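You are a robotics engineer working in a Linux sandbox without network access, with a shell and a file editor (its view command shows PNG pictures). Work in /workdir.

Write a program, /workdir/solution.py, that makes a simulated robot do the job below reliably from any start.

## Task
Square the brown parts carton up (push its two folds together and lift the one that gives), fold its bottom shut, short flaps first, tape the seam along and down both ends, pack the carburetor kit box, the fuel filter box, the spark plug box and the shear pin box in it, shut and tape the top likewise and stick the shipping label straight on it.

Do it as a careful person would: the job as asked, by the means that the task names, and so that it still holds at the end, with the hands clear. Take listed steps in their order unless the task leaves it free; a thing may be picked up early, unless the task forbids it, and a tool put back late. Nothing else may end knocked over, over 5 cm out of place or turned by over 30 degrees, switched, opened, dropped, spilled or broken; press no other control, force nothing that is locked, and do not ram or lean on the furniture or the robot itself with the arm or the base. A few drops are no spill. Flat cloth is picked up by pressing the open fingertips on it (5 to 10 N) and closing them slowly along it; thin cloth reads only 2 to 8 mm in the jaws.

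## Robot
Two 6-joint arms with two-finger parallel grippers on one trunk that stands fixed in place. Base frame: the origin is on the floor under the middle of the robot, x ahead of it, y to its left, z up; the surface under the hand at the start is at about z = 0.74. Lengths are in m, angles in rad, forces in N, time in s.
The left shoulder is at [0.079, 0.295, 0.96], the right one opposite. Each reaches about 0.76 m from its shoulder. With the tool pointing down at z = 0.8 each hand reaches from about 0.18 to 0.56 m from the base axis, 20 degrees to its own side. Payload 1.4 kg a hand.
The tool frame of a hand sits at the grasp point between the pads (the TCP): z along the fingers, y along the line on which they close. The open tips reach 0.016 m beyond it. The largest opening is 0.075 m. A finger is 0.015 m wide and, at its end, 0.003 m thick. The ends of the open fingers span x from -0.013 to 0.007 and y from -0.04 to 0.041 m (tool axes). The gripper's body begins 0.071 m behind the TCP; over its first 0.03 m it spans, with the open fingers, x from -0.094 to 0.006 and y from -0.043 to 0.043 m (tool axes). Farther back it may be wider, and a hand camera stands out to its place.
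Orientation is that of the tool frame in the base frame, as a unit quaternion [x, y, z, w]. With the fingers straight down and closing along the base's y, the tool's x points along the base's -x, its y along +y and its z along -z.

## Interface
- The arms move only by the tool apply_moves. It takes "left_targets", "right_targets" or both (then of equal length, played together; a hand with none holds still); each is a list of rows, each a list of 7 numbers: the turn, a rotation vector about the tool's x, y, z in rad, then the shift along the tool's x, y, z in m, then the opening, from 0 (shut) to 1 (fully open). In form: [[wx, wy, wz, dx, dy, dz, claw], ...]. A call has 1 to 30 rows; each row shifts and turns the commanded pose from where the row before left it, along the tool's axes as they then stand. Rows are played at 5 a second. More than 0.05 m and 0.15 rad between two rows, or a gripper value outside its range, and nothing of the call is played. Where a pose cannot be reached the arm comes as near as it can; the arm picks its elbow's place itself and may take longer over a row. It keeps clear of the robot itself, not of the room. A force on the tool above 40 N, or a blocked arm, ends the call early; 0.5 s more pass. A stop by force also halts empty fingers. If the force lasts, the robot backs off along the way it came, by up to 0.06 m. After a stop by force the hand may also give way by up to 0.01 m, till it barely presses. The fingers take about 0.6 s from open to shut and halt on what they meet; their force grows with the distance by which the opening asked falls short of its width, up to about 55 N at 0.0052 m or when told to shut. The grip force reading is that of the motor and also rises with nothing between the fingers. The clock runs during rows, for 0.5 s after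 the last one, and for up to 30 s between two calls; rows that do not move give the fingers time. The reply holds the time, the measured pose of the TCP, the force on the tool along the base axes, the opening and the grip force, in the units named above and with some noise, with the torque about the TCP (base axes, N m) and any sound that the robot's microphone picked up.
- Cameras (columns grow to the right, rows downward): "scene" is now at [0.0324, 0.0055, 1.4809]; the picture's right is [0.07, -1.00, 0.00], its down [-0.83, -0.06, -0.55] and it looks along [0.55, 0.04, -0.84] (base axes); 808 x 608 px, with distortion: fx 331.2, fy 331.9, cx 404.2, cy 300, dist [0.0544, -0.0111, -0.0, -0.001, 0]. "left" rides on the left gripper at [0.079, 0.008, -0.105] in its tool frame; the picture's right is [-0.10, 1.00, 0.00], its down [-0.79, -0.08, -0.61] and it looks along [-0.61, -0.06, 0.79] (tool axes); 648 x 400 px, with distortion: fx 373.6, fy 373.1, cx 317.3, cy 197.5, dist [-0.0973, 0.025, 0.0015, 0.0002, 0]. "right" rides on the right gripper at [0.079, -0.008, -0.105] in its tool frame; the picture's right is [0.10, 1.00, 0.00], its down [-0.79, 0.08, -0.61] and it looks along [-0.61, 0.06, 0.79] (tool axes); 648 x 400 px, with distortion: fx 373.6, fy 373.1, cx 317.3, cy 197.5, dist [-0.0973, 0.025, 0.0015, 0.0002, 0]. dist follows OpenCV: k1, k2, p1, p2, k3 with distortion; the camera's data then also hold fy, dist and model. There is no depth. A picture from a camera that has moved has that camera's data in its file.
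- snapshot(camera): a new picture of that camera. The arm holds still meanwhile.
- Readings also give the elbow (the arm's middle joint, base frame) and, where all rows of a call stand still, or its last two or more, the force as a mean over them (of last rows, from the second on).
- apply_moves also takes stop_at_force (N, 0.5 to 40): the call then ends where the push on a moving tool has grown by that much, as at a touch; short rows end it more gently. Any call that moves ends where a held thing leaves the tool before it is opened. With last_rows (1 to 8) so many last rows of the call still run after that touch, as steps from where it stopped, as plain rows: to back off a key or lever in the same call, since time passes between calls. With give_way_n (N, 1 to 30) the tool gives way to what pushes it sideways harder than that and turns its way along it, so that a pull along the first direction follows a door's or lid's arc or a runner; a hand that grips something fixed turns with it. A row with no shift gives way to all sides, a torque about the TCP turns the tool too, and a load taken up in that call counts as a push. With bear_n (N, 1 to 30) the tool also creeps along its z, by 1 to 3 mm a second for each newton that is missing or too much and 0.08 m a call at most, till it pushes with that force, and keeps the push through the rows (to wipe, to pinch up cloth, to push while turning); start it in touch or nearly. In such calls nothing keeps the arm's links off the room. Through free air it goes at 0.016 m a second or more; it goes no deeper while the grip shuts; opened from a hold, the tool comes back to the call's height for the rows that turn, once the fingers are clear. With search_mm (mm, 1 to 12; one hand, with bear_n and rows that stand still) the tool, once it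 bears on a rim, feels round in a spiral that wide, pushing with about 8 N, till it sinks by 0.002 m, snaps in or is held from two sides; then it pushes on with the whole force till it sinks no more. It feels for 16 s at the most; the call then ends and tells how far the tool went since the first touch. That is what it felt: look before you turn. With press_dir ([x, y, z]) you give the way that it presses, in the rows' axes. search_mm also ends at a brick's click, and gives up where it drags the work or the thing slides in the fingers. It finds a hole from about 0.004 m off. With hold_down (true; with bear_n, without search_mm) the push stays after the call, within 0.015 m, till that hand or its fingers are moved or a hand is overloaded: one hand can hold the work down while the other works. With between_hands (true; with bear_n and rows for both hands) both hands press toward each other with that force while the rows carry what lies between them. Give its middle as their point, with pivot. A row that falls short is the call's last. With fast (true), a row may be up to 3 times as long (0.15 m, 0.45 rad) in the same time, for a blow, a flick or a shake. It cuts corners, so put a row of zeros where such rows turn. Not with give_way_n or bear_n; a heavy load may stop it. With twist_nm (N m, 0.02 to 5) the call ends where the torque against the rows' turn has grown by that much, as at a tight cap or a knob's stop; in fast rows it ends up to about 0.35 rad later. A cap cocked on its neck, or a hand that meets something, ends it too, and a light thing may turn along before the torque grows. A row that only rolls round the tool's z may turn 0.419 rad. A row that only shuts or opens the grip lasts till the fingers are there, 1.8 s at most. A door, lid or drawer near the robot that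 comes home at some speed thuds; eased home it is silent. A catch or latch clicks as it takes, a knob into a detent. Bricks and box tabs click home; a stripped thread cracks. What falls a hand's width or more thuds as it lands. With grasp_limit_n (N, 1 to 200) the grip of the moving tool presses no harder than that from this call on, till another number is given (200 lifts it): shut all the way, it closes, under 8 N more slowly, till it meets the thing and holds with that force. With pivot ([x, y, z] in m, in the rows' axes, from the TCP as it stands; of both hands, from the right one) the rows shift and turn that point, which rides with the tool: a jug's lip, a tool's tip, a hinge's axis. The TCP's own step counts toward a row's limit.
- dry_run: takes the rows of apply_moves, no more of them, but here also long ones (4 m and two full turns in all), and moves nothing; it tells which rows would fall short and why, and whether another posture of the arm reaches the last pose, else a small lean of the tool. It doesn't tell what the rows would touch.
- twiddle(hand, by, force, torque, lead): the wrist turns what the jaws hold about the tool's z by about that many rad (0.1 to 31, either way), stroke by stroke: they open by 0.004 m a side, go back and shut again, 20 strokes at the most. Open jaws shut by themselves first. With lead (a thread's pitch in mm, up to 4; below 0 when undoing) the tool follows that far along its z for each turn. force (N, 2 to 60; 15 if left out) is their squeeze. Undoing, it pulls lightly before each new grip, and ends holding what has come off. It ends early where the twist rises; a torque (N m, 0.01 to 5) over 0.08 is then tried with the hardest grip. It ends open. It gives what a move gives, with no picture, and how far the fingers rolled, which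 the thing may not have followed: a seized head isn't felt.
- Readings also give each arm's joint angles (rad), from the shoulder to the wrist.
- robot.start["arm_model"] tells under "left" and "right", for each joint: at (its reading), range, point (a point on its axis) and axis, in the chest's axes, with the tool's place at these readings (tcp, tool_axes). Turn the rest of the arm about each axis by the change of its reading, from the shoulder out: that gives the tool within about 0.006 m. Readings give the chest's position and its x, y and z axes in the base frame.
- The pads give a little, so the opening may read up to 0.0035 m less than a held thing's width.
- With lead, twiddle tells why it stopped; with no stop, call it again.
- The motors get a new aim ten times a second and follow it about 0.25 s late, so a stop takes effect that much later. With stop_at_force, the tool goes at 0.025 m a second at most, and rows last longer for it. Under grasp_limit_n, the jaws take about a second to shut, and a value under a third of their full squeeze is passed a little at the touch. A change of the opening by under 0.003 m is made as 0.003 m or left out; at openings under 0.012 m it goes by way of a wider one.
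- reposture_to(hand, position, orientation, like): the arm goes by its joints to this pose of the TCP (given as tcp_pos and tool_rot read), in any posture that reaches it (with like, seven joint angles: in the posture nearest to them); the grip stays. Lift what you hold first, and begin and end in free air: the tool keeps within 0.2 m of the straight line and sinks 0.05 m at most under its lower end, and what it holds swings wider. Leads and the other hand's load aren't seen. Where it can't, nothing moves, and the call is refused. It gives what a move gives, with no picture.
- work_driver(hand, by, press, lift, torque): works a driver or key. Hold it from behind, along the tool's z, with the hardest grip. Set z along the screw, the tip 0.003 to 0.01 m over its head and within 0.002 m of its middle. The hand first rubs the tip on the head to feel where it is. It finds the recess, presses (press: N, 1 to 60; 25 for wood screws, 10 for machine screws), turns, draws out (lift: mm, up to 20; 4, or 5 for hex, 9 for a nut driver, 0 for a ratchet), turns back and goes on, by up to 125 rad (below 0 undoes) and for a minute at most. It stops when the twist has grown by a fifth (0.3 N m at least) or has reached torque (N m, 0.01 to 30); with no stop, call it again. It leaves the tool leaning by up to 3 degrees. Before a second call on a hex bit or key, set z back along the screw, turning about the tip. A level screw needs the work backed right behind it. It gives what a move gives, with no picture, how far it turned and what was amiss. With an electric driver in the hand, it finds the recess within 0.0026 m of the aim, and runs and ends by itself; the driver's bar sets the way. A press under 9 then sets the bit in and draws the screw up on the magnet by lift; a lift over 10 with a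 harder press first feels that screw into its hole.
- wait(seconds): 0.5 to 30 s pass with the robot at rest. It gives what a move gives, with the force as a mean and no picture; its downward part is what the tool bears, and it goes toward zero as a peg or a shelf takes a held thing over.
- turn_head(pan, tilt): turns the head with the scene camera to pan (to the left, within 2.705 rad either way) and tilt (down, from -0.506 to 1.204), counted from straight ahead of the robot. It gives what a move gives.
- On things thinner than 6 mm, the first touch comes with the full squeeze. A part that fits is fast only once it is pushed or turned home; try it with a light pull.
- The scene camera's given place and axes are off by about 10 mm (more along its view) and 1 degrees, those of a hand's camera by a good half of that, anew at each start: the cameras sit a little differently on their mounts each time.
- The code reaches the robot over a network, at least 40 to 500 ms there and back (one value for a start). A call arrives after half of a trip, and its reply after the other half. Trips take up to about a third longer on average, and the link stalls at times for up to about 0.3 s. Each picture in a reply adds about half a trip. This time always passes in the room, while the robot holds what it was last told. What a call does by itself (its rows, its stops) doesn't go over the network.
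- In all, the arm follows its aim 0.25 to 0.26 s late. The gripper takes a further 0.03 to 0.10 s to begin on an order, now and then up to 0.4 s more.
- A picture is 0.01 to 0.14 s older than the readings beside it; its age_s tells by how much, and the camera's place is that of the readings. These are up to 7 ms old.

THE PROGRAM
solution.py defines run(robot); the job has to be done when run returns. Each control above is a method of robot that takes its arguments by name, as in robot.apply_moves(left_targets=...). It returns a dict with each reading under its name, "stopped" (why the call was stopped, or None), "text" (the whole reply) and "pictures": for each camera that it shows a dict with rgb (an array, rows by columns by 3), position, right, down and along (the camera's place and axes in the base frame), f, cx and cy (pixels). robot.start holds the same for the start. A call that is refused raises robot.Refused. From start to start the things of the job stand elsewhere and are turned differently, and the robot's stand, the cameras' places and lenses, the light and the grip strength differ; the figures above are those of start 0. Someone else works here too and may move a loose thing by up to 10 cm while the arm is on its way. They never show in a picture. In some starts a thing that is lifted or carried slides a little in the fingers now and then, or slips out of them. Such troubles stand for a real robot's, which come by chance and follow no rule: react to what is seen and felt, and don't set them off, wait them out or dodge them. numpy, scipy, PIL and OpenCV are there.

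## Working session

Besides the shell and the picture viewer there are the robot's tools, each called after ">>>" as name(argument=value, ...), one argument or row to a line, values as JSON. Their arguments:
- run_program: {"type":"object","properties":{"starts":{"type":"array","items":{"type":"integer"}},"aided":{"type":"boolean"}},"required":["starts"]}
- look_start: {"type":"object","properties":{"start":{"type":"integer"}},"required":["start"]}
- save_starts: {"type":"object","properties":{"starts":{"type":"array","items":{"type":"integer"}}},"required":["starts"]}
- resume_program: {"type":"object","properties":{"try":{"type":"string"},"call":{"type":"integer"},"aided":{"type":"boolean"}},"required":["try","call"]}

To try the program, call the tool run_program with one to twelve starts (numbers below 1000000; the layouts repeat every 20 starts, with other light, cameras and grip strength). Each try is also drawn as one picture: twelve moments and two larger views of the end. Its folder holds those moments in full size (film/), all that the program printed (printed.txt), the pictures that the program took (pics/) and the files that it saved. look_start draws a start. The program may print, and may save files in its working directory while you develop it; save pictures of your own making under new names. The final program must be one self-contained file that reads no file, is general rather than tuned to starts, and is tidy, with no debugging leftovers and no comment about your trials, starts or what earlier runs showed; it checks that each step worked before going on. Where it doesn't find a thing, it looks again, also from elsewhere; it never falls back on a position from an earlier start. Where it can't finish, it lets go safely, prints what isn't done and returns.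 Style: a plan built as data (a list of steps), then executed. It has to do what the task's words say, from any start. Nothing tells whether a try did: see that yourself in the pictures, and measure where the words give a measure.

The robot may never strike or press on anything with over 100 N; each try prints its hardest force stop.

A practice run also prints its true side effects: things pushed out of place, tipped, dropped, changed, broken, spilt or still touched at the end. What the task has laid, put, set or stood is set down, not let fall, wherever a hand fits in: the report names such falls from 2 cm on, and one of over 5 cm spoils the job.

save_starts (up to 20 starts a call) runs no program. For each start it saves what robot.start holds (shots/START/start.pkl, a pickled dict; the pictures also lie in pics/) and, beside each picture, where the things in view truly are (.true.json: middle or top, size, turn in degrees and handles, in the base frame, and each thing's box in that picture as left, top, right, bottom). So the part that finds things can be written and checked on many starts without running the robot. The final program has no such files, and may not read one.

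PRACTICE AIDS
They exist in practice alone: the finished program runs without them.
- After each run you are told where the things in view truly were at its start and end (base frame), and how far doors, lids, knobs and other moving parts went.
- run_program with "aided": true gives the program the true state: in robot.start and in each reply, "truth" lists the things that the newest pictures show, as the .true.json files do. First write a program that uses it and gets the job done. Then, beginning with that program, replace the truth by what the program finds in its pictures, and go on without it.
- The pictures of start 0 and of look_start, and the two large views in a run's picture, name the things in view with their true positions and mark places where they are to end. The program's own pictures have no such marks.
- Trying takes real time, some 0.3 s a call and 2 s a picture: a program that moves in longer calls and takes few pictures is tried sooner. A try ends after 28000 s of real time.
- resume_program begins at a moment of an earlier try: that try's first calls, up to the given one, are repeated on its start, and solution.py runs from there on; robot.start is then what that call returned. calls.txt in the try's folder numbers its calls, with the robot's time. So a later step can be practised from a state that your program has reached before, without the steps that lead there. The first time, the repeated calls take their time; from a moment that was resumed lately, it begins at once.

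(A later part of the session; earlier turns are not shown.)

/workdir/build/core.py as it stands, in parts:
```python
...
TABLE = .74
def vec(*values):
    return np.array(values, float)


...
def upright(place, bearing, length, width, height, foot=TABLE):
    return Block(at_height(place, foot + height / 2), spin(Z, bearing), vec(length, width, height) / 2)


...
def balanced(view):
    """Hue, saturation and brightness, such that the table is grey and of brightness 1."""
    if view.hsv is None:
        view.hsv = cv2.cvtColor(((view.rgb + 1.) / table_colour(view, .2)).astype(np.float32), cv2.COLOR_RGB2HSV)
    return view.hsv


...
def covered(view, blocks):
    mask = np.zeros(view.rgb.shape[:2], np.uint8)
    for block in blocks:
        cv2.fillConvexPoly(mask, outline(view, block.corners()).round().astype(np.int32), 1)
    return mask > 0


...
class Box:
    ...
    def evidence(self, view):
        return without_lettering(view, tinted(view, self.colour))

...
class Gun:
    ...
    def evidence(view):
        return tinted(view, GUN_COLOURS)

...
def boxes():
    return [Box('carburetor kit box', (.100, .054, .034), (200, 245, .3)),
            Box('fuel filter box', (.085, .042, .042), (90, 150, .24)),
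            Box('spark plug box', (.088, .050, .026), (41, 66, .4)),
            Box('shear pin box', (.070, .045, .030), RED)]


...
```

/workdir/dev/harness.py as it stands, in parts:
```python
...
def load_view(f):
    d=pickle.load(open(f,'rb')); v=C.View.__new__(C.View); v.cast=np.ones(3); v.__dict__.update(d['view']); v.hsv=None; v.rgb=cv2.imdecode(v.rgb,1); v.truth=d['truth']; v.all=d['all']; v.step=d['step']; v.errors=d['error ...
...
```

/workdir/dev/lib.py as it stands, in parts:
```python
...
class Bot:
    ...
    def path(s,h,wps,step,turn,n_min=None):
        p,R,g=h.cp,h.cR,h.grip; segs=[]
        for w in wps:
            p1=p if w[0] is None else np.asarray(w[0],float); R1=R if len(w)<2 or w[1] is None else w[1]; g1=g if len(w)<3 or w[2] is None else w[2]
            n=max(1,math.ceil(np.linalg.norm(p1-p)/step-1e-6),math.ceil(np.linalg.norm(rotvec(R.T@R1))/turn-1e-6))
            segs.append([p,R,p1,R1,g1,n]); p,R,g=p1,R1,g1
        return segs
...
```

View /workdir/pics/a.png

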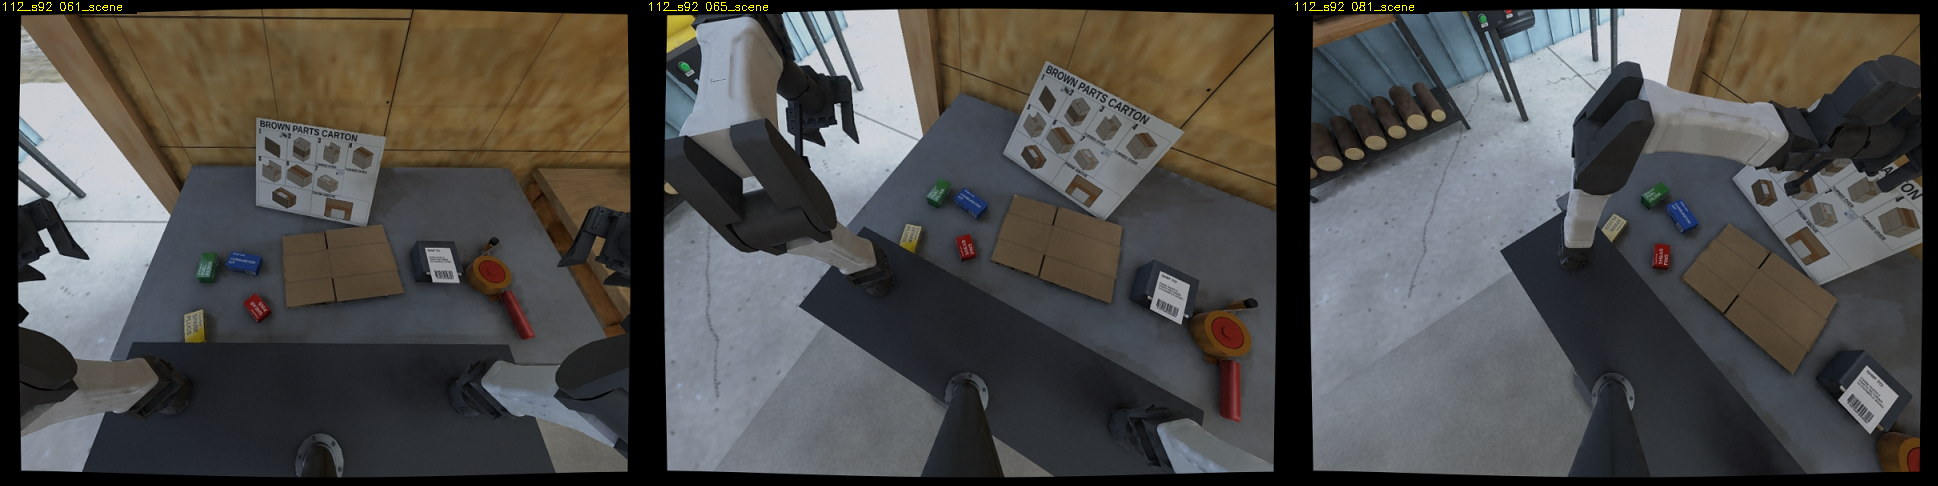

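```bash
cd /workdir; cat > /tmp/g.py <<'E'
import sys,re,glob,pickle
sys.path.insert(0,'/workdir/dev')
import harness as H, numpy as np, cv2
C=H.C; from core import *
v=H.load_view('runs/112_start92/v061_scene.pkl'); hsv=balanced(v)
for b in boxes():
    t=v.all[b.name]; b.place=np.array(t['centre'])-vec(.007,0,0); b.bearing=t['yaw']
    m=covered(v,[upright(b.place,b.bearing,b.measures[0]-.01,b.measures[1]-.01,0,TABLE+b.measures[2])])
    print(b.name,[np.percentile(hsv[m][:,k],(10,30,50,70,90)).round(2) for k in range(3)])
tiles=[v.rgb[290:450,200:360]]+[np.dstack([(b.evidence(v)[290:450,200:360]*127+128).astype(np.uint8)]*3) for b in boxes()[1:3]]
cv2.imwrite('pics/a.png',cv2.resize(np.concatenate(tiles,1),None,fx=4,fy=4,interpolation=cv2.INTER_NEAREST)[...,::-1])
E
python3 /tmp/g.py
```

```text
carburetor kit box [array([220.3 , 220.99, 221.49, 221.99, 222.55]), array([0.35, 0.59, 0.68, 0.7 , 0.71]), array([1.2 , 1.28, 1.32, 1.35, 1.75])]
fuel filter box [array([120.03, 129.13, 144.96, 150.33, 155.78]), array([0.15, 0.22, 0.29, 0.39, 0.47]), array([1.04, 1.16, 1.33, 1.56, 1.95])]
spark plug box [array([41.71, 43.23, 44.58, 46.35, 47.64]), array([0.17, 0.25, 0.3 , 0.48, 0.84]), array([1.32, 1.64, 1.77, 1.95, 2.14])]
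shear pin box [array([0.84, 1.57, 2.17, 3.01, 4.71]), array([0.4 , 0.55, 0.76, 0.84, 0.87]), array([1.3 , 1.44, 1.55, 1.71, 2.09])]
```

View /workdir/pics/a.png

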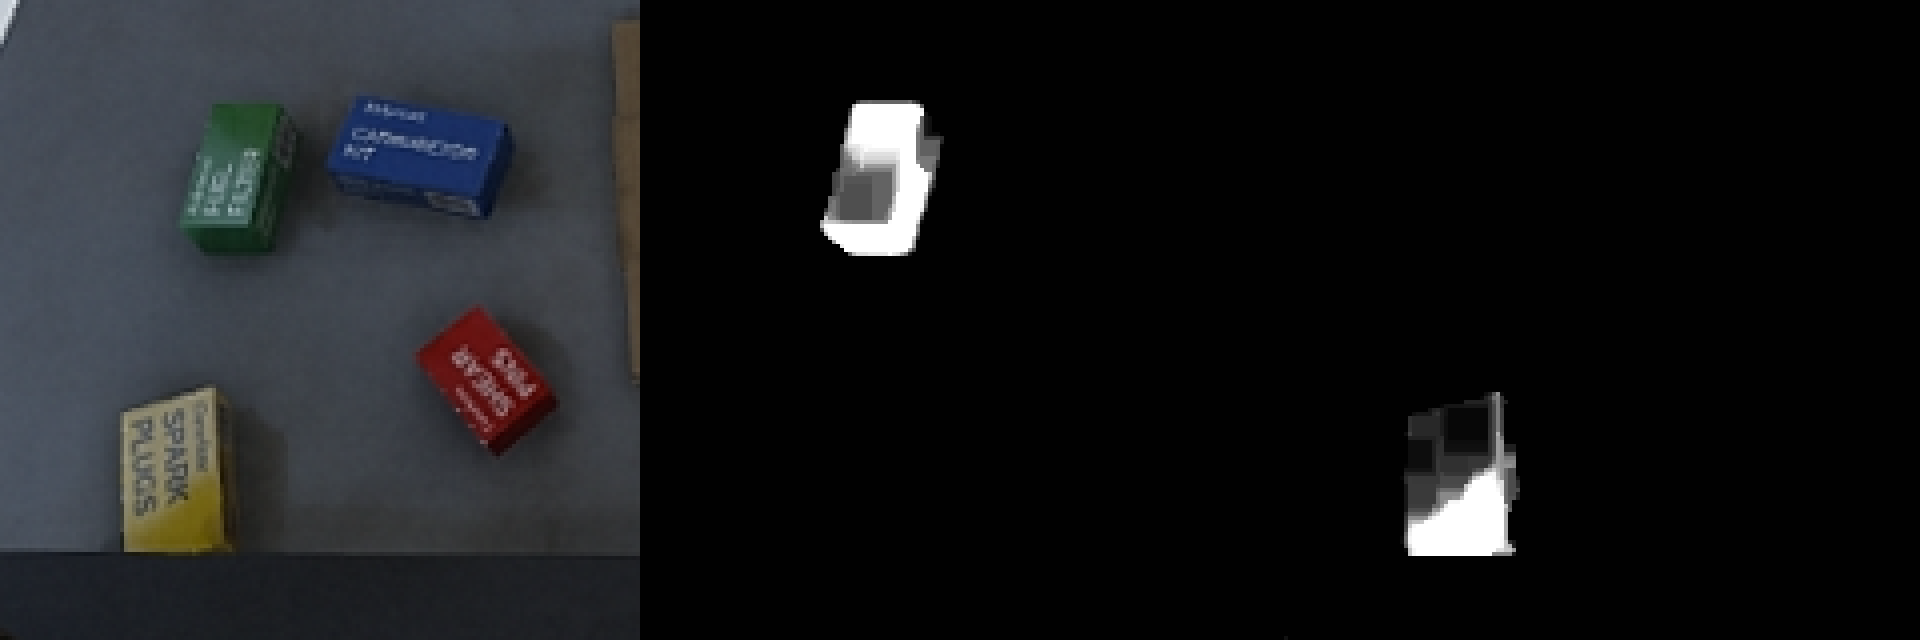

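```bash
cd /workdir && ls && wc -l src/*.py && cat src/50_things.py
```

```text
__pycache__
build
dev
keep
pics
runs
shots
solution.py
src
start0
   153 src/10_geometry.py
   205 src/20_arm.py
   180 src/30_camera.py
   185 src/40_body.py
   491 src/50_things.py
   142 src/60_job.py
   250 src/62_square.py
   199 src/64_flaps.py
   335 src/66_tape.py
    88 src/68_turn.py
   290 src/70_pack.py
   183 src/72_label.py
   109 src/90_plan.py
  2810 total
# ---------------------------------------------------------------------------------------------
# The things, and how to find them
# ---------------------------------------------------------------------------------------------

# Colours after balancing on the grey table: least and greatest hue, and the saturation at an edge.
BROWN = (22, 40, .22)
RED = (-18, 14, .33)
PALE_RED = (-25, 14, .16)
GUN_COLOURS = (-18, 40, .52)
PALE_GUN_COLOURS = (-18, 39, .37)


def table_colour(view, leeway):
    """The colour of the table in a picture: that of the pixels there which are about as grey as the camera shows grey."""
    spots = np.array([(x, y, TABLE) for x in np.arange(.25, .62, .01) for y in np.arange(-.6, .5, .01)])
    u, v = view.pixels(spots).round().astype(int).T
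    seen = (u >= 0) & (u < view.rgb.shape[1]) & (v >= 0) & (v < view.rgb.shape[0])
    colours = (view.rgb[v[seen], u[seen]][~hidden(view)[v[seen], u[seen]]] + 1.) / view.cast
    colours = colours[np.ptp(colours, axis=1) < leeway * colours.max(1)]
    return view.cast * (np.median(colours, axis=0) if len(colours) > 20 else 115)


def colour_cast(views):
    """How a camera shows grey."""
    return np.median([colour / colour.mean() for colour in (table_colour(view, .3) for view in views)], axis=0)


def balanced(view):
    """Hue, saturation and brightness, such that the table is grey and of brightness 1."""
    if view.hsv is None:
        view.hsv = cv2.cvtColor(((view.rgb + 1.) / table_colour(view, .2)).astype(np.float32), cv2.COLOR_RGB2HSV)
    return view.hsv


def outline(view, points):
    return cv2.convexHull(view.pixels(points).astype(np.float32))[:, 0]


def covered(view, blocks):
    mask = np.zeros(view.rgb.shape[:2], np.uint8)
    for block in blocks:
        cv2.fillConvexPoly(mask, outline(view, block.corners()).round().astype(np.int32), 1)
    return mask > 0


def hidden(view, blocks=()):
    """The pixels that the robot or these blocks may cover."""
    mask = np.zeros(view.rgb.shape[:2], np.uint8)
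    depths = (view.robot[:, :3] - view.place) @ view.axes[:, 2]
    for pixel, radius, depth in zip(view.pixels(view.robot[:, :3]), view.robot[:, 3], depths):
        if depth > .03:
            slant = math.hypot(1, size(view.slopes(pixel)) / 2)
            cv2.circle(mask, pixel.astype(int).tolist(), int((radius + .003) * slant / depth * view.focus[0] + 2), 1, -1)
    return (mask > 0) | covered(view, [*blocks, *([] if view.side else [BASE_PLATE])])


def tinted(view, colour):
    """For each pixel, from 1 where it has this colour to -1 where it has not."""
    low, high, edge = colour
    hue, saturation, brightness = cv2.split(balanced(view))
    inside = (high - low) / 2 - np.abs(nearest(hue, (low + high) / 2) - (low + high) / 2)
    return np.minimum.reduce([(saturation - edge) / .12, inside / 3, (brightness - .2) / .05]).clip(-1, 1)


def without_lettering(view, evidence):
    return cv2.morphologyEx(evidence, cv2.MORPH_CLOSE, np.ones((21, 21) if view.side else (7, 7)))


def without_holes(evidence):
    solid = cv2.morphologyEx((evidence > 0).astype(np.uint8), cv2.MORPH_CLOSE, np.ones((5, 5), np.uint8))
    return np.where(binary_erosion(binary_fill_holes(solid), iterations=2), np.float32(1), evidence)


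def patches(evidence, least=25):
    """The pixels of each connected patch, largest first."""
    mask = cv2.morphologyEx((evidence > 0).astype(np.uint8), cv2.MORPH_CLOSE, np.ones((3, 3), np.uint8))
    _, labels, stats, _ = cv2.connectedComponentsWithStats(mask)
    order = [n for n in np.argsort(-stats[:, cv2.CC_STAT_AREA]) if n and stats[n, cv2.CC_STAT_AREA] >= least]
    return [np.argwhere(labels == n)[:, ::-1] for n in order[:12]]


def within_reach(point):
    return -.15 < point[0] < .8 and abs(point[1]) < .8


class Fit:
    """Lays the outline of a shape over the evidence in a picture.

    A shape is a function from numbers to solids, each given by its corners. `cover` tells how well
    the pixels within the outline agree, `spill` how much of its border is of the same colour, and
    `seen` how much of it is in view.
    """

    def __init__(self, view, evidence, shape, starts, steps, unknown):
        self.view, self.shape = view, shape
        pixels = view.pixels(np.concatenate([solid for start in starts for solid in shape(start)]))
        pad = 8 + .15 * np.ptp(pixels, axis=0).max()
        self.corner = np.floor(pixels.min(0) - pad).clip(-500, 1000)
        self.extent = np.ceil(pixels.max(0) + pad - self.corner).clip(1, 900).astype(int)
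        self.zoom = float(np.clip(300 / self.extent.max(), .5, 4))
        self.known, self.evidence = self.cut(~unknown), self.cut(np.where(unknown, 0, evidence))
        self.values = self.refine(np.array(max(starts, key=self.score), float), steps)
        inside = self.draw(self.values) > 127
        border = (cv2.dilate(inside.astype(np.uint8), np.ones((17, 17), np.uint8)) > 0) & ~cv2.dilate(
            inside.astype(np.uint8), np.ones((7, 7), np.uint8)).astype(bool)
        self.seen = self.known[inside].sum() / max(1, inside.sum())
        self.cover = (self.evidence[inside] > 0).sum() / max(1, self.known[inside].sum())
        self.spill = (self.evidence[border] > 0).sum() / max(1, self.known[border].sum())
        self.quality = self.cover - self.spill if self.seen > .3 else 0

    def cut(self, picture):
        return cv2.warpAffine(picture.astype(np.float32), np.c_[np.eye(2), -self.corner] * self.zoom,
                              (self.extent * self.zoom).astype(int).tolist())

    def polygon(self, solid):
        return (((outline(self.view, solid) - self.corner) * self.zoom).clip(-5000, 5000) * 16).astype(np.int32)

    def draw(self, values):
        mask = np.zeros(self.evidence.shape, np.uint8)
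        for solid in self.shape(values):
            cv2.fillConvexPoly(mask, self.polygon(solid), 255, cv2.LINE_AA, 4)
        return mask

    def score(self, values):
        return float(np.vdot(self.draw(values).astype(np.float32), self.evidence)) / 255

    def refine(self, values, steps):
        for scale in (1, .3):
            simplex = values + np.r_[[np.zeros(len(steps))], np.diag(steps) * scale]
            values = minimize(lambda tried: -self.score(tried), values, method='Nelder-Mead', options=dict(
                initial_simplex=simplex, maxfev=50 * len(steps), xatol=1, fatol=.3)).x
        return values


class CartonFit(Fit):
    """A fit of faces that are each of even brightness; later faces cover earlier ones.

    The numbers are x, y, bearing, shear and the flaps' angles. The last five leave their
    expected values only for good evidence.
    """

    def __init__(self, view, evidence, shape, starts, steps, unknown):
        self.expected, self.shade = starts[0][3:], None
        super().__init__(view, evidence, shape, starts, steps, unknown)

    def score(self, values):
        if self.shade is None:
            self.shade = self.cut(np.log(balanced(self.view)[..., 2] + .3))
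        faces = np.zeros(self.evidence.shape, np.uint8)
        for n, face in enumerate(self.shape(values), 1):
            cv2.fillConvexPoly(faces, self.polygon(face), n, cv2.LINE_8, 4)
        counted = (faces > 0) & (self.known > .9)
        labels, shade = faces[counted], self.shade[counted]
        means = np.bincount(labels, shade) / np.bincount(labels).clip(1)
        uneven = np.minimum(np.abs(shade - means[labels]) * 1.5, .6).sum()
        surprise = 25 * np.log1p(((values[3:] - self.expected) / 8) ** 2).sum() + 10 * abs(values[3])
        return float(self.evidence[counted].sum() - uneven - surprise * self.zoom ** 2)

    def refine(self, values, steps):
        values = np.r_[super().refine(values, steps)[:4], values[4:]]
        for k in range(4, len(values)):
            values = max((np.r_[values[:k], angle, values[k + 1:]] for angle in range(-40, 100, 8)), key=self.score)
        return super().refine(values, steps)


def thickest(patch):
    """The pixel that lies deepest inside a patch."""
    corner = patch.min(0) - 1
    mask = np.zeros(np.ptp(patch, axis=0) + 3, np.uint8)
    mask[tuple((patch - corner).T)] = 1
    return corner + np.unravel_index(cv2.distanceTransform(mask, cv2.DIST_L2, 5).argmax(), mask.shape)


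def search(view, evidence, shape, height, bearings, unknown, centre=lambda patch: patch.mean(0), least=.65):
    """Fit a shape of x, y and bearing to each patch that may be it; returns the best fit or None."""
    fits = []
    for patch in patches(np.where(unknown, 0, evidence)):
        middle = view.on_level(centre(patch), height)[0]
        starts = [vec(*middle[:2], bearing) for bearing in bearings]
        expected = cv2.contourArea(outline(view, np.concatenate(shape(starts[0]))))
        if within_reach(middle) and .12 < len(patch) / max(expected, 1) < 2.5:
            fits.append(Fit(view, evidence, shape, starts, (.008, .008, 8), unknown))
    best = max(fits, key=lambda fit: fit.quality * min(1, fit.seen + .3), default=None)
    return best if best and best.quality > least else None


@dataclass(eq=False)
class Box:
    name: str
    measures: tuple
    colour: tuple
    place: np.ndarray = None
    bearing: float = 0.
    packed: bool = False

    def block(self, values=None):
        x, y, bearing = (*self.place[:2], self.bearing) if values is None else values
        return upright((x, y), bearing, *self.measures)

    def shape(self, values):
        return [self.block(values).corners()]

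    def evidence(self, view):
        return without_lettering(view, tinted(view, self.colour))

    def find(self, view, blocks=()):
        carton = not view.side and binary_opening(tinted(view, BROWN) > 0, iterations=5)
        fit = search(view, self.evidence(view), self.shape, TABLE + self.measures[2] * .7, range(0, 180, 15),
                     hidden(view, blocks) | carton)
        if fit:
            self.place, self.bearing = at_height(fit.values, TABLE), fit.values[2]
        return fit

    def refine(self, view):
        """Fit it again, near where it is thought to be; a small part of it in view will do."""
        fit = Fit(view, self.evidence(view), self.shape, [(*self.place[:2], self.bearing)], (.008, .008, 5), hidden(view))
        self.place, self.bearing = at_height(fit.values, TABLE), fit.values[2]
        return fit if fit.seen > .1 and fit.cover - fit.spill > .45 else None


@dataclass(eq=False)
class Gun:
    """The tape gun. Its own axes: x from the handle's middle to the roller, z up as it lies."""
    place: np.ndarray = None
    bearing: float = 0.
    name = 'tape gun'
    HEIGHT = TABLE + .029
    ROLL = vec(.1244, .024, 0)
    ROLLER = vec(.231, -.032, 0)
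    BALANCE, WEIGHT = vec(.11, .01, 0), 4.5
    HANDLE = Block(NOTHING, np.eye(3), vec(.06, .011, .015)).corners()
    REEL = ROLL + [level(angle) * .054 + Z * z for angle in range(0, 360, 20) for z in (-.025, .025)]
    HUB = ROLL + [level(angle) * .038 + Z * .026 for angle in range(0, 360, 20)]
    LOOSE_TAPE = np.array([(x, y, z) for x, y in ((.15, .05), (.243, -.032), (.231, -.044)) for z in (-.024, .024)])

    def point(self, own):
        return self.place + spin(Z, self.bearing) @ own

    @property
    def middle(self):
        return self.point(self.ROLL)

    def block(self):
        return upright(self.point(vec(.093, .017, 0)), self.bearing, .307, .125, .06)

    @staticmethod
    def evidence(view):
        return tinted(view, GUN_COLOURS)

    def shape(self, values, solids=(HANDLE, REEL)):
        """Its solids, given the x and y of its roll and its bearing."""
        return [at_height(values, self.HEIGHT) + (solid - self.ROLL) @ spin(Z, values[2]).T for solid in solids]

    def adopt(self, fit):
        self.bearing = nearest(fit.values[2], -50)
        self.place = at_height(fit.values, self.HEIGHT) - spin(Z, self.bearing) @ self.ROLL
        return fit

    def find(self, view, blocks=()):
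        fit = search(view, self.evidence(view), self.shape, self.HEIGHT, range(0, 360, 4), hidden(view, blocks), thickest, .7)
        return self.adopt(fit) if fit and fit.seen > .6 else None

    def refine(self, view):
        """Fit it again from close by, where glare spares only the red of its handle and hub."""
        starts = [vec(*self.middle[:2] + shift, self.bearing) for shift in product((0, -.02, .02), repeat=2)]
        return self.adopt(Fit(view, tinted(view, PALE_RED), partial(self.shape, solids=(self.HANDLE, self.HUB)),
                              starts, (.008, .008, 4), hidden(view)))


@dataclass(eq=False)
class Label:
    """The label, lying level. The bearing points away from the end that overhangs its feeder."""
    place: np.ndarray = None
    bearing: float = 0.
    height: float = TABLE + .075
    laid: bool = False
    name = 'shipping label'
    LENGTH, WIDTH = .114, .076

    def block(self, values=None):
        x, y, bearing = (*self.place[:2], self.bearing) if values is None else values
        return upright((x, y), bearing, self.LENGTH, self.WIDTH, 0, self.height)

    def shape(self, values):
        return [self.block(values).corners()]

    def feeder(self):
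        return upright(self.place + level(self.bearing) * .026, self.bearing, .125, .125, .075)

    @staticmethod
    def evidence(view):
        _, saturation, brightness = cv2.split(balanced(view))
        white = np.minimum((brightness - 1.35) / .25, (.25 - saturation) / .05).clip(-1, 1)
        return without_holes(white) if view.side else without_lettering(view, white)

    def find(self, view, blocks=()):
        far = self.place is not None and ~covered(view, [self.block().grown(.12)])
        fit = search(view, self.evidence(view), self.shape, self.height, range(0, 180, 15), hidden(view, blocks) | far)
        if fit:
            self.place = at_height(fit.values, self.height)
            self.bearing = nearest(fit.values[2], heading(self.place) / 2, 180)
        return fit

    def refine(self, view, by_size=False):
        """Fit it again, near where it is thought to be. From close by, its size can also tell its height."""
        ray = unit(at_height(self.place, self.height) - view.place) * by_size
        fit = Fit(view, self.evidence(view), lambda values: [self.block(values[:3]).corners() + ray * values[3]],
                  [(*self.place[:2], self.bearing, 0)], (.008, .008, 5, .02), hidden(view))
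        self.place, self.bearing = at_height(fit.values, self.height) + ray * fit.values[3], fit.values[2]
        self.height = self.place[2]
        return fit


@dataclass(eq=False)
class FlatCarton:
    """The folded carton. The bearing points from its bottom flaps to its top flaps."""
    place: np.ndarray = None
    bearing: float = 0.
    name = 'flat carton'

    def block(self, values=None):
        x, y, bearing = (*self.place[:2], self.bearing) if values is None else values
        return upright((x, y), bearing, .256, .361, .009)

    @property
    def middle(self):
        return self.place

    def point(self, ahead, left, up):
        return self.place + spin(Z, self.bearing) @ vec(ahead, left, up)

    def way_to(self, spot):
        return size(spot.place - self.place) + abs(spot.bearing - self.bearing) / 500

    def toward(self, spot, share):
        """Part way to a spot. It turns late, when it is clear of its old neighbours."""
        return FlatCarton(self.place + (spot.place - self.place) * share,
                          self.bearing + (spot.bearing - self.bearing) * share ** 2)

    @staticmethod
    def evidence(view):
        return cv2.morphologyEx(np.minimum(tinted(view, BROWN), -Gun.evidence(view)), cv2.MORPH_CLOSE, np.ones((5, 5)))

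    def find(self, view, blocks=()):
        fit = search(view, self.evidence(view), lambda values: [self.block(values).corners()], TABLE + .009,
                     range(-90, 90, 6), hidden(view, blocks))
        if fit:
            self.place, self.bearing = at_height(fit.values, TABLE), nearest(fit.values[2], 0, 180)
        return fit


@dataclass(eq=False)
class Carton:
    """The squared carton. The bearing runs along its seam, away from the robot.

    `flaps` are the angles of the near, far, left and right flap of the end that is being shut:
    0 is in line with the wall, 90 is shut. `quarters` counts the quarter turns from bottom up.
    """
    place: np.ndarray
    bearing: float
    flaps: np.ndarray
    quarters: int = 0
    shear: float = 0.
    name = 'carton'
    LENGTH, WIDTH, HEIGHT, FLAP, BOARD = .21, .15, .106, .075, .0037

    @property
    def along(self):
        return level(self.bearing)

    @property
    def across(self):
        return level(self.bearing + 90)

    @property
    def middle(self):
        return at_height(self.place, TABLE + (.129, .109, .0567)[self.quarters])

    def point(self, along, across, up):
        """A point, counted from the middle of the shut upper face."""
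        return self.middle + self.along * along + self.across * across + Z * (self.HEIGHT / 2 + self.BOARD + up)

    def block(self):
        if self.quarters == 1:
            return upright(self.place - self.along * .036, self.bearing, .19, .165, .22)
        height = self.point(0, 0, self.FLAP * max(0, *map(cos, self.flaps)))[2] - TABLE
        near, far, left, right = (self.FLAP * sin(max(0, -angle)) for angle in self.flaps)
        return upright(self.place + (self.along * (far - near) + self.across * (left - right)) / 2, self.bearing,
                       .22 + near + far, .16 + left + right, height)

    def faces(self, eye):
        """The floor, the walls and the flaps, in the order in which they cover each other."""
        rim = np.array([X * along * (self.LENGTH + self.BOARD) + level(90 + self.shear) * across * (self.WIDTH + self.BOARD)
                        + Z * self.HEIGHT for along, across in ((-1, -1), (-1, 1), (1, 1), (1, -1))]) / 2
        drop, walls, flaps = Z * (.181 if self.quarters == 0 else .109), [], []
        for k, angle in zip((0, 2, 1, 3), self.flaps):
            a, b = rim[k], rim[(k + 1) % 4]
            walls.append([a - drop, b - drop, b, a])
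            slot, rise = unit(b - a) * .002, Z * self.BOARD * (sin(angle) / 2 - (k % 2 == 0))
            a, b = a + slot + rise, b - slot + rise
            reach = (Z * cos(angle) + unit(np.cross(slot, Z)) * sin(angle)) * (self.FLAP + self.BOARD / 2 * sin(angle))
            flaps.append([a, b, b + reach, a + reach])
        axes = spin(Z, self.bearing) @ spin(Y, -90 * (self.quarters == 1))
        floor, walls, flaps = (self.middle + np.array(part) @ axes.T for part in ([rim - drop], walls, flaps))
        return [*floor, *(face for part in (walls, flaps)
                          for face in sorted(part, key=lambda face: -size(face[2:].mean(0) - eye)))]

    def find(self, view, blocks=(), clutter=False):
        def posed(values):
            return replace(self, place=at_height(values, TABLE), bearing=values[2],
                           shear=values[3] * (self.quarters != 1), flaps=values[4:] if len(values) > 4 else self.flaps)

        evidence, unknown = without_holes(tinted(view, BROWN)), hidden(view, blocks) | clutter
        places = [view.on_level(patch.mean(0), self.point(0, 0, -.04)[2])[0]
                  for patch in patches(np.where(unknown, 0, evidence), 3000)]
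        places = [self.place] + [place for place in places if size((place - self.place)[:2]) < .16]
        count = 4 if self.quarters == 1 else 8
        starts = [np.r_[place[:2], self.bearing + turn, 0, self.flaps][:count] for place in places for turn in (-15, 0, 15)]
        fit = CartonFit(view, evidence, lambda values: posed(values).faces(view.place), starts,
                        (.008, .008, 5, 5, 10, 10, 10, 10)[:count], unknown)
        vars(self).update(vars(posed(fit.values)))
        return fit

    def shows_near_flap(self, view):
        """Whether the near flap covers its part of the mouth. The outline hardly tells."""
        part = Block(self.point(-.073, 0, -.004), spin(Z, self.bearing), vec(.022, .06, 0))
        return (tinted(view, BROWN)[covered(view, [part])] > 0).mean() > .8

    def shows_tape(self, view, alongs, z):
        """Whether the centre line is more colourful than the card beside it, at each of these places."""
        spots = np.array([at_height(self.place + self.along * along, z) for along in alongs])
        saturation = cv2.blur(balanced(view)[..., 1], (3, 3))
        on, left, right = (saturation[tuple(view.pixels(spots + self.across * aside).round().astype(int).T[::-1])]
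                           for aside in (0, .05, -.05))
        note('tape', (on - np.maximum(left, right)) / 10)  #DEV
        return on > np.maximum(left, right) + .15


def find_leaflet(marks):
    """The leaning board with the instructions, as the plane that holds the most marks."""
    marks = marks[(marks[:, 2] > TABLE + .02) & (marks[:, 2] < TABLE + .3) & (marks[:, 0] < .9)]
    best = []
    for bearing in range(-70, 71):
        axes = spin(Z, bearing) @ spin(Y, 27)
        depths = marks @ axes[:, 0]
        for depth in np.arange(.1, .5, .004) - TABLE * sin(27) + .25:
            on = np.abs(depths - depth) < .005
            if on.sum() > len(best):
                best, found = marks[on], (axes, depth)
    if len(best) < 20:
        return None
    axes, depth = found
    across = np.percentile(best @ axes[:, 1], (3, 97)).mean()
    middle = axes @ vec(depth, across, (TABLE + .133 - depth * axes[2, 0]) / axes[2, 2])
    return Block(middle, axes, vec(.004, .23, .155))


def find_table(view, blocks):
    """Lay the outline of the table top round the blocks, over the edges of the grey that the head sees."""
    step, depth, width, origin = .005, 150, 270, vec(.55, -.05, TABLE)
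    _, saturation, brightness = cv2.split(balanced(view))
    grey = np.minimum((.25 - saturation) / .1, (.55 - np.abs(np.log(brightness))) / .2).clip(0, 1)
    layers = np.dstack([np.log(view.rgb + 10.), grey]).astype(np.float32)
    layers[hidden(view, blocks) | binary_dilation(view.rgb.max(2) == 0, iterations=3)] = np.nan
    cells = np.arange(-200, 200) * step

    def best(bearing):
        middles = np.array([block.middle - origin for block in blocks]) @ spin(Z, bearing)
        spots = origin + cells[:, None, None] * level(bearing) + cells[:, None] * level(bearing + 90)
        pixels = view.pixels(spots).reshape(*spots.shape[:2], 2).astype(np.float32)
        above = cv2.remap(layers, pixels, None, cv2.INTER_LINEAR, borderValue=[np.nan] * 4)
        score = .6 * cv2.blur(np.nan_to_num(above[..., 3] - .5), (width, depth))
        for axis, half, side in ((0, depth // 2, (width, 1)), (1, width // 2, (1, depth))):
            contrast = np.minimum(np.linalg.norm(np.gradient(above[..., :3], axis=axis), axis=2) / .1, 1)
            for way in (-1, 1):
                edge = np.nan_to_num(contrast * np.roll(above[..., 3], 2 * way, axis))
                score += np.roll(cv2.blur(edge, side), -way * half, axis)
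            score -= np.expand_dims(np.abs(cells[:, None] - middles[:, axis]).max(1) > half * step, 1 - axis)
        peak = np.unravel_index(score.argmax(), score.shape)
        return score[peak], upright(spots[peak], bearing, depth * step, width * step, 0)

    return max(map(best, np.arange(-60, 61, 1.)), key=lambda pair: pair[0])[1]


def boxes():
    return [Box('carburetor kit box', (.100, .054, .034), (200, 245, .3)),
            Box('fuel filter box', (.085, .042, .042), (90, 150, .24)),
            Box('spark plug box', (.088, .050, .026), (41, 66, .4)),
            Box('shear pin box', (.070, .045, .030), RED)]
```

```bash
cd /workdir && cat src/66_tape.py
```

```text
# ---------------------------------------------------------------------------------------------
# The tape gun
# ---------------------------------------------------------------------------------------------

@dataclass
class GunGrip:
    """A grip on the gun's handle: the fingertips' place and the hand's axes, in the gun's axes."""
    tip: np.ndarray
    turn: np.ndarray

    def own(self, point):
        """A point of the gun in the tool frame."""
        return (point - self.tip) @ self.turn + TIP

    def drooped(self, angle):
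        """The grip after the gun's head has sunk by this angle about the fingertips."""
        return replace(self, turn=spin(Y, -angle) @ self.turn)

    def goal(self, roller, axes, grip=0, **more):
        return Goal(roller, axes @ self.turn, grip, at=self.own(Gun.ROLLER), **more)

    def lying(self, gun, rise=0., grip=0, **more):
        return self.goal(gun.point(Gun.ROLLER + Z * rise), spin(Z, gun.bearing), grip, **more)

    def ease(self, arm, gun, blocks=()):
        return min(arm.comfort(self.lying(gun, rise, 1), blocks) for rise in (0, .07))

    def load(self):
        balls = np.r_[ball_row(-.05 * X, .05 * X, .016, 5), ball_row(vec(.18, -.02, 0), Gun.ROLLER, .024, 3),
                      [[*(Gun.ROLL + .03 * level(angle)), .028] for angle in range(0, 360, 60)]]
        return Load(np.c_[self.own(balls[:, :3]), balls[:, 3]], Gun.WEIGHT, self.own(Gun.BALANCE))


# The gun can be reached as it lies only with the first grip, and can tape only with the second.
TURNING_GRIP = GunGrip(vec(0, 0, -.022), tool(0, 0))
TAPING_GRIP = GunGrip(vec(.046, 0, -.022), tool(0, 8, 180))


def see_gun(body, gun):
    """Correct the gun's place by the right hand's camera."""
    body.wait(.5)
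    seen = replace(gun)
    fit = seen.refine(body.look(body.right))
    note('gun seen', (seen.place - gun.place) @ spin(Z, gun.bearing), float(seen.bearing - gun.bearing), round(fit.cover * 100), round(fit.spill * 100))  #DEV
    if fit.cover - fit.spill < .65 or size(seen.place - gun.place) > .045 or abs(seen.bearing - gun.bearing) > 15:
        raise Trouble('the tape gun is not where it was')
    gun.place, gun.bearing = seen.place, seen.bearing


def grip_gun(job, hold):
    """Take the gun by its handle and lift it off the table."""
    body, gun, right = job.body, job.gun, job.body.right
    job.find(gun)
    sighted = replace(gun)
    job.travel(right, hold.lying(gun, .07, 1))
    see_gun(body, gun)
    body.go(right, hold.lying(gun, .055, 1), hold.lying(gun, .03, 1))
    body.go(right, hold.lying(gun, 0, 1), step=.012)
    body.set_grip(right, 0, grasp_limit_n=200)
    if not .015 < right.opening < .027:
        raise Trouble('the handle of the tape gun is not between the fingers')
    before = tinted(body.look(right), PALE_RED) > 0
    right.load, right.put_back = hold.load(), partial(lay_gun, job, hold, replace(gun))
    if job.gun_home is None:
        job.gun_home, job.gun_sighted = replace(gun), sighted
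    body.go(right, hold.lying(gun, .01), hold.lying(gun, .045), right.ease(hold.lying(gun, .11)), step=.015)
    after = tinted(body.look(right), PALE_RED) > 0
    note('gun', DEV.gun_error(right, hold), round(100 * (before & after).sum() / (before | after).sum()))  #DEV
    if (before & after).sum() < .6 * (before | after).sum():
        raise Trouble('the tape gun has turned in the fingers')


def lay_gun(job, hold, spot):
    """Lay the gun down at a spot and take the hand away."""
    body, right = job.body, job.body.right
    body.travel(right, hold.lying(spot, .11), job.blocks(job.gun))
    body.go(right, hold.lying(spot, .045), step=.015)
    body.go(right, hold.lying(spot, .01), hold.lying(spot, -.002, bearing_load=False), step=.008)
    here = right.here()
    body.release(right, .8)
    job.gun.place, job.gun.bearing = spot.place, spot.bearing
    body.go(right, here.shifted(Z * .02), right.ease(here.shifted(Z * .09)))
    job.park(right)


def turning_spot(job):
    """A free spot near its own where the gun, turned crosswise, can be taken with either grip."""
    home, right = job.gun_home, job.body.right
    blocks = job.blocks(job.gun) + [upright(job.poses['working'][0], 0, .3, .36, .01)]
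    spots = []
    for ahead in np.arange(-.14, .03, .02):
        for aside in np.arange(-.16, .05, .02):
            for bearing in home.bearing + np.arange(-150, -70, 10):
                roll = home.point(Gun.ROLL + vec(ahead, aside, 0))
                spots.append(Gun(roll - spin(Z, bearing) @ Gun.ROLL, bearing))

    def merit(spot):
        room = min(job.table.inset(np.array([spot.place, spot.middle])) - .02,
                   *(spot.block().floor_gap(block) for block in blocks))
        if room < 0:
            return room - 1
        reach = min(hold.ease(right, spot, blocks) for hold in (TURNING_GRIP, TAPING_GRIP))
        return min(reach, 10 * room, .3) - .3 * size(spot.middle - home.middle)

    return max(spots, key=merit)


def turn_gun(job):
    """Lay the gun so that it can be taken for taping, unless it lies so already."""
    job.find(job.gun)
    if job.gun_spot and TAPING_GRIP.ease(job.body.right, job.gun) > 0:
        return
    grip_gun(job, TURNING_GRIP)
    job.gun_spot = job.gun_spot or turning_spot(job)
    lay_gun(job, TURNING_GRIP, job.gun_spot)


def return_gun(job):
    grip_gun(job, TURNING_GRIP)
    lay_gun(job, TURNING_GRIP, job.gun_home)
    job.find(job.gun)
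    now, before = job.gun, job.gun_sighted
    if size(now.block().middle - before.block().middle) > .032 or abs(now.bearing - before.bearing) > 15:
        raise Trouble('the tape gun is not back in its place')


class Taping:
    """One run of the gun's roller: up the far end, along the seam and down the near end.

    The roller's place is counted along, across and up from the middle of the carton's upper face.
    `lean` is how far the handle leans toward the robot. Tape is heard to rip off the roll wherever
    it takes, and to snap where it is cut.
    """
    END, RADIUS = Carton.LENGTH / 2 + Carton.BOARD, .013
    WALL, START, FINISH = END + RADIUS, -.049, -.052
    SIDESTEP = .006     # once it presses, the roller runs this much to the right of where it was seen

    def __init__(self, job):
        self.job, self.body, self.carton = job, job.body, job.carton
        self.grip = TAPING_GRIP
        self.bias = vec(0, -.004, -.016)    # what the roller's place reads too much
        self.trim = NOTHING                 # added to the commands, to make up for the joints' friction
        self.hold = None                    # the left hand's goal
        self.rips = self.snaps = 0

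    def roller(self):
        offset = self.body.right.point(self.grip.own(Gun.ROLLER)) - self.carton.point(0, 0, 0)
        return offset @ spin(Z, self.carton.bearing) - self.bias

    def touching(self, axis, value):
        """The roller touches the carton, so along this axis its place is known."""
        self.bias = self.bias + axis * (self.roller() @ axis - value)

    def goal(self, along, up, lean, ahead=0., down=0.):
        carton = self.carton
        return self.grip.goal(carton.point(*(self.bias + self.trim + (along, 0, up))),
                              spin(Z, carton.bearing) @ spin(Y, -lean) @ np.c_[-Z, X, -Y],
                              push=carton.along * ahead - Z * down)

    def roll(self, along, up, lean, ahead=0., down=0., step=.008):
        """Move the roller while it pushes; the left hand pushes back."""
        free = vec(0, 1, down == 0)
        self.trim = self.trim * free
        goals = {self.body.right: [self.goal(along, up, lean, ahead, down)]}
        if self.hold:
            goals[self.body.left] = [replace(self.hold, push=self.hold.push - self.carton.along * ahead * .7)]
        self.body.heard = ''
        self.body.move(goals, step=step)
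        self.trim = (self.trim + (vec(0, 0, up) - self.roller()) * free * (0, .7, .5)).clip(-.02, .02)
        self.rips += self.body.heard.count('rip')
        self.snaps += self.body.heard.count('snap')
        note('roller', self.roller(), DEV.true_roller(self), self.trim[1:])  #DEV

    def straddle(self):
        """The open left hand presses both long flaps shut, near the end that is taped last.

        Its fingers then close in toward the seam, where they have more leverage.
        """
        body, carton = self.body, self.carton
        press = Goal(carton.point(-.07, 0, 0), tool(carton.bearing, 38), 1)
        gaping = Z * .06 * cos(min(90, *carton.flaps[2:]))
        self.job.travel(body.left, press.shifted(Z * .09))
        body.go(body.left, press.shifted(gaping), press.shifted(.4 * gaping, push=-8 * Z),
                press.shifted(.2 * gaping, push=-11 * Z), step=.012)
        for grip in np.linspace(.9, .45, 6):
            centring = (300 * at_height(press.place - body.left.point(), 0)).clip(-2.5, 2.5)
            body.go(body.left, *[replace(press, grip=grip, push=centring - 12 * Z)] * 2, step=.012)
        self.hold = replace(press, grip=grip, push=-12 * Z)
        note('straddle', (body.left.point() - press.place) @ spin(Z, carton.bearing))  #DEV
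        seen, self.job.view = replace(carton, flaps=np.full(4, 90.)), body.look()
        if seen.find(self.job.view, clutter=self.job.clutter).quality > .85 and size(seen.place - carton.place) < .022:
            note('shifted', (seen.place - carton.place) @ spin(Z, carton.bearing), float(seen.bearing - carton.bearing))  #DEV
            carton.place, carton.bearing = seen.place, seen.bearing

    def sight(self):
        """Bring the gun behind the carton, and see from the head how it truly hangs in the fingers."""
        body, right, carton = self.body, self.body.right, self.carton
        body.travel(right, self.goal(self.WALL + .035, .05, 5), self.job.blocks(self.job.gun))
        body.wait(.5)
        view, background = body.look(), binary_dilation(tinted(self.job.view, PALE_GUN_COLOURS) > 0)
        evidence = np.maximum(tinted(view, RED), np.minimum(tinted(view, PALE_GUN_COLOURS), ~background))

        def shape(values):
            grip, shift = self.grip.drooped(values[0]), spin(Z, carton.bearing) @ (Y * values[1] - self.bias)
            return [right.point(NOTHING) + shift + grip.own(solid) @ right.turn().T
                    for solid in (Gun.HANDLE, Gun.REEL, Gun.LOOSE_TAPE)]

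        fit = Fit(view, evidence, shape, [(droop, 0) for droop in (0, -6, 6, 12, 20)], (3, .006), hidden(view))
        droop, aside = fit.values
        note('sight', float(droop), float(aside), round(fit.cover * 100), round(fit.spill * 100), round(fit.seen * 100), self.roller(), DEV.true_roller(self))  #DEV
        if abs(droop) > 13 or abs(aside) > .025:
            raise Trouble('the tape gun has turned in the fingers')
        self.grip = self.grip.drooped(droop)
        self.bias = self.bias - Y * (aside - self.SIDESTEP)

    def meet_far_end(self, up):
        self.roll(self.WALL + .03, up + .008, 2, step=.02)
        for along in np.arange(self.WALL + .005, self.WALL - .07, -.012):
            self.roll(along, up, 2)
            if self.roller()[0] - along > .016:
                return True
        return False

    def start(self):
        """Press the roller against the far end till the tape takes there; returns the force that it took.

        If the roller is too low, the gun's frame meets the carton's edge first.
        """
        for up in (self.START, self.START + .012):
            if self.meet_far_end(up):
                for force, rise in zip((7, 7, 7.5, 8, 8.5), np.linspace(.004, .012, 5)):
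                    self.touching(X, self.WALL)
                    self.roll(self.WALL, up + rise, 2, -force)
                    if self.rips:
                        return force
        self.roll(self.WALL + .035, up, 2)
        self.roll(self.WALL + .035, .06, 5, step=.02)
        raise Trouble('the tape does not take on the far end')

    def far_end(self, force):
        self.touching(X, self.WALL)
        up = self.roller()[2]
        while self.roller()[0] > self.WALL - .02:
            up += .01 if up < -.02 else .005
            if up > .045:
                raise Trouble('the roller does not get over the far edge of the carton')
            push = np.interp(self.roller()[2], (-.013, -.005), (force, 3))
            self.roll(self.WALL, up, np.interp(up, (-.03, .03), (2, 10)), -push)
        if self.rips < 2:
            raise Trouble('the tape does not run up the far end')
        if self.roller()[0] < .07:      # it has sprung so far that the tape would get a gap
            self.roll(.09, self.RADIUS + .01, 10)
        self.roll(min(self.roller()[0], .095), self.RADIUS, 12, 0, 7)
        if abs(self.roller()[2] - self.RADIUS) > .018:
            raise Trouble('the roller is not on top of the carton')
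        self.touching(Z, self.RADIUS)
        note('bias', self.bias)  #DEV

    def seam(self):
        body, carton = self.body, self.carton
        for along in (.07, .045, .02):
            if along < self.roller()[0]:
                self.roll(along, self.RADIUS, 13, -1, 7)
        here, self.hold = body.left.here(), None
        body.go(body.left, here, *[here.shifted(spin(Z, carton.bearing) @ step) for step in (
            vec(-.02, 0, .015), vec(-.05, 0, .03), vec(-.06, .05, .05), vec(-.03, .18, .06))], step=.015)
        for along, lean in ((-.01, 14), (-.04, 19), (-.065, 32), (-.085, 48)):
            self.roll(along, self.RADIUS, lean, -1, 7)

    def near_edge(self):
        """The left hand braces the carton while the roller drops over its near edge."""
        body, carton = self.body, self.carton
        brace = Goal(carton.point(.045, .022, 0), tool(carton.bearing - 42, 29, -30), 0)
        body.go(body.left, body.left.ease(brace.shifted(carton.across * .08 + Z * .07)), brace.shifted(Z * .025))
        self.hold = replace(brace, push=-9 * Z)
        body.go(body.left, brace, self.hold, step=.012)
        self.bias = self.bias - .003 * Y
        self.roll(-.095, self.RADIUS, 48, 0, 6)
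        self.touching(Z, self.RADIUS)
        along = self.roller()[0]
        while self.roller()[2] > self.RADIUS - .006 and along > -.17:
            along -= .005
            self.roll(along, self.RADIUS, 48, 0, np.interp(along, (-.118, -.106), (3.5, 6)))
        for _ in range(4):
            self.roll(min(-self.WALL, self.roller()[0]), -.018, 48)
            if self.roller()[2] < -.013:
                return
        raise Trouble('the roller does not get down over the near edge of the carton')

    def near_end(self):
        """Roll down the near end, and bring the blade in to cut the tape."""
        body, rips = self.body, self.rips
        for up, lean, force in ((-.018, 48, 3), *((up, 48, 7) for up in (-.018, -.03, -.042, self.FINISH)),
                                *((self.FINISH, lean, 5) for lean in (40, 32, 24))):
            if not self.snaps:
                self.roll(-self.WALL, up, lean, force)
        depth = self.roller()[2]
        self.roll(-self.WALL - .03, -.045, 30)
        here, self.hold = body.left.here(), None
        body.go(body.left, here, body.left.ease(here.shifted(self.carton.across * .06 + Z * .06)), step=.02)
        self.job.park(body.left)
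        self.roll(-self.WALL - .035, .06, 22, step=.02)
        if self.rips == rips or depth > -.035:
            raise Trouble('the tape does not run in one piece down the near end')


def take_gun(job):
    keep_in_place(job, 'working', .018, (-3, 8))
    grip_gun(job, TAPING_GRIP)


def tape(job):
    run = Taping(job)
    run.straddle()
    run.sight()
    run.far_end(run.start())
    job.body.look()  #DEV
    run.seam()
    job.body.look()  #DEV
    run.near_edge()
    run.near_end()
    job.body.look()  #DEV


def put_gun(job):
    if job.body.right.load:
        lay_gun(job, TAPING_GRIP, job.gun_spot)


def check_tape(job):
    carton = job.see_carton([90] * 4)
    if not carton.shows_tape(job.view, np.linspace(-.085, .085, 10), carton.point(0, 0, -.003)[2]).all():
        raise Trouble('the tape does not run all along the seam')
```

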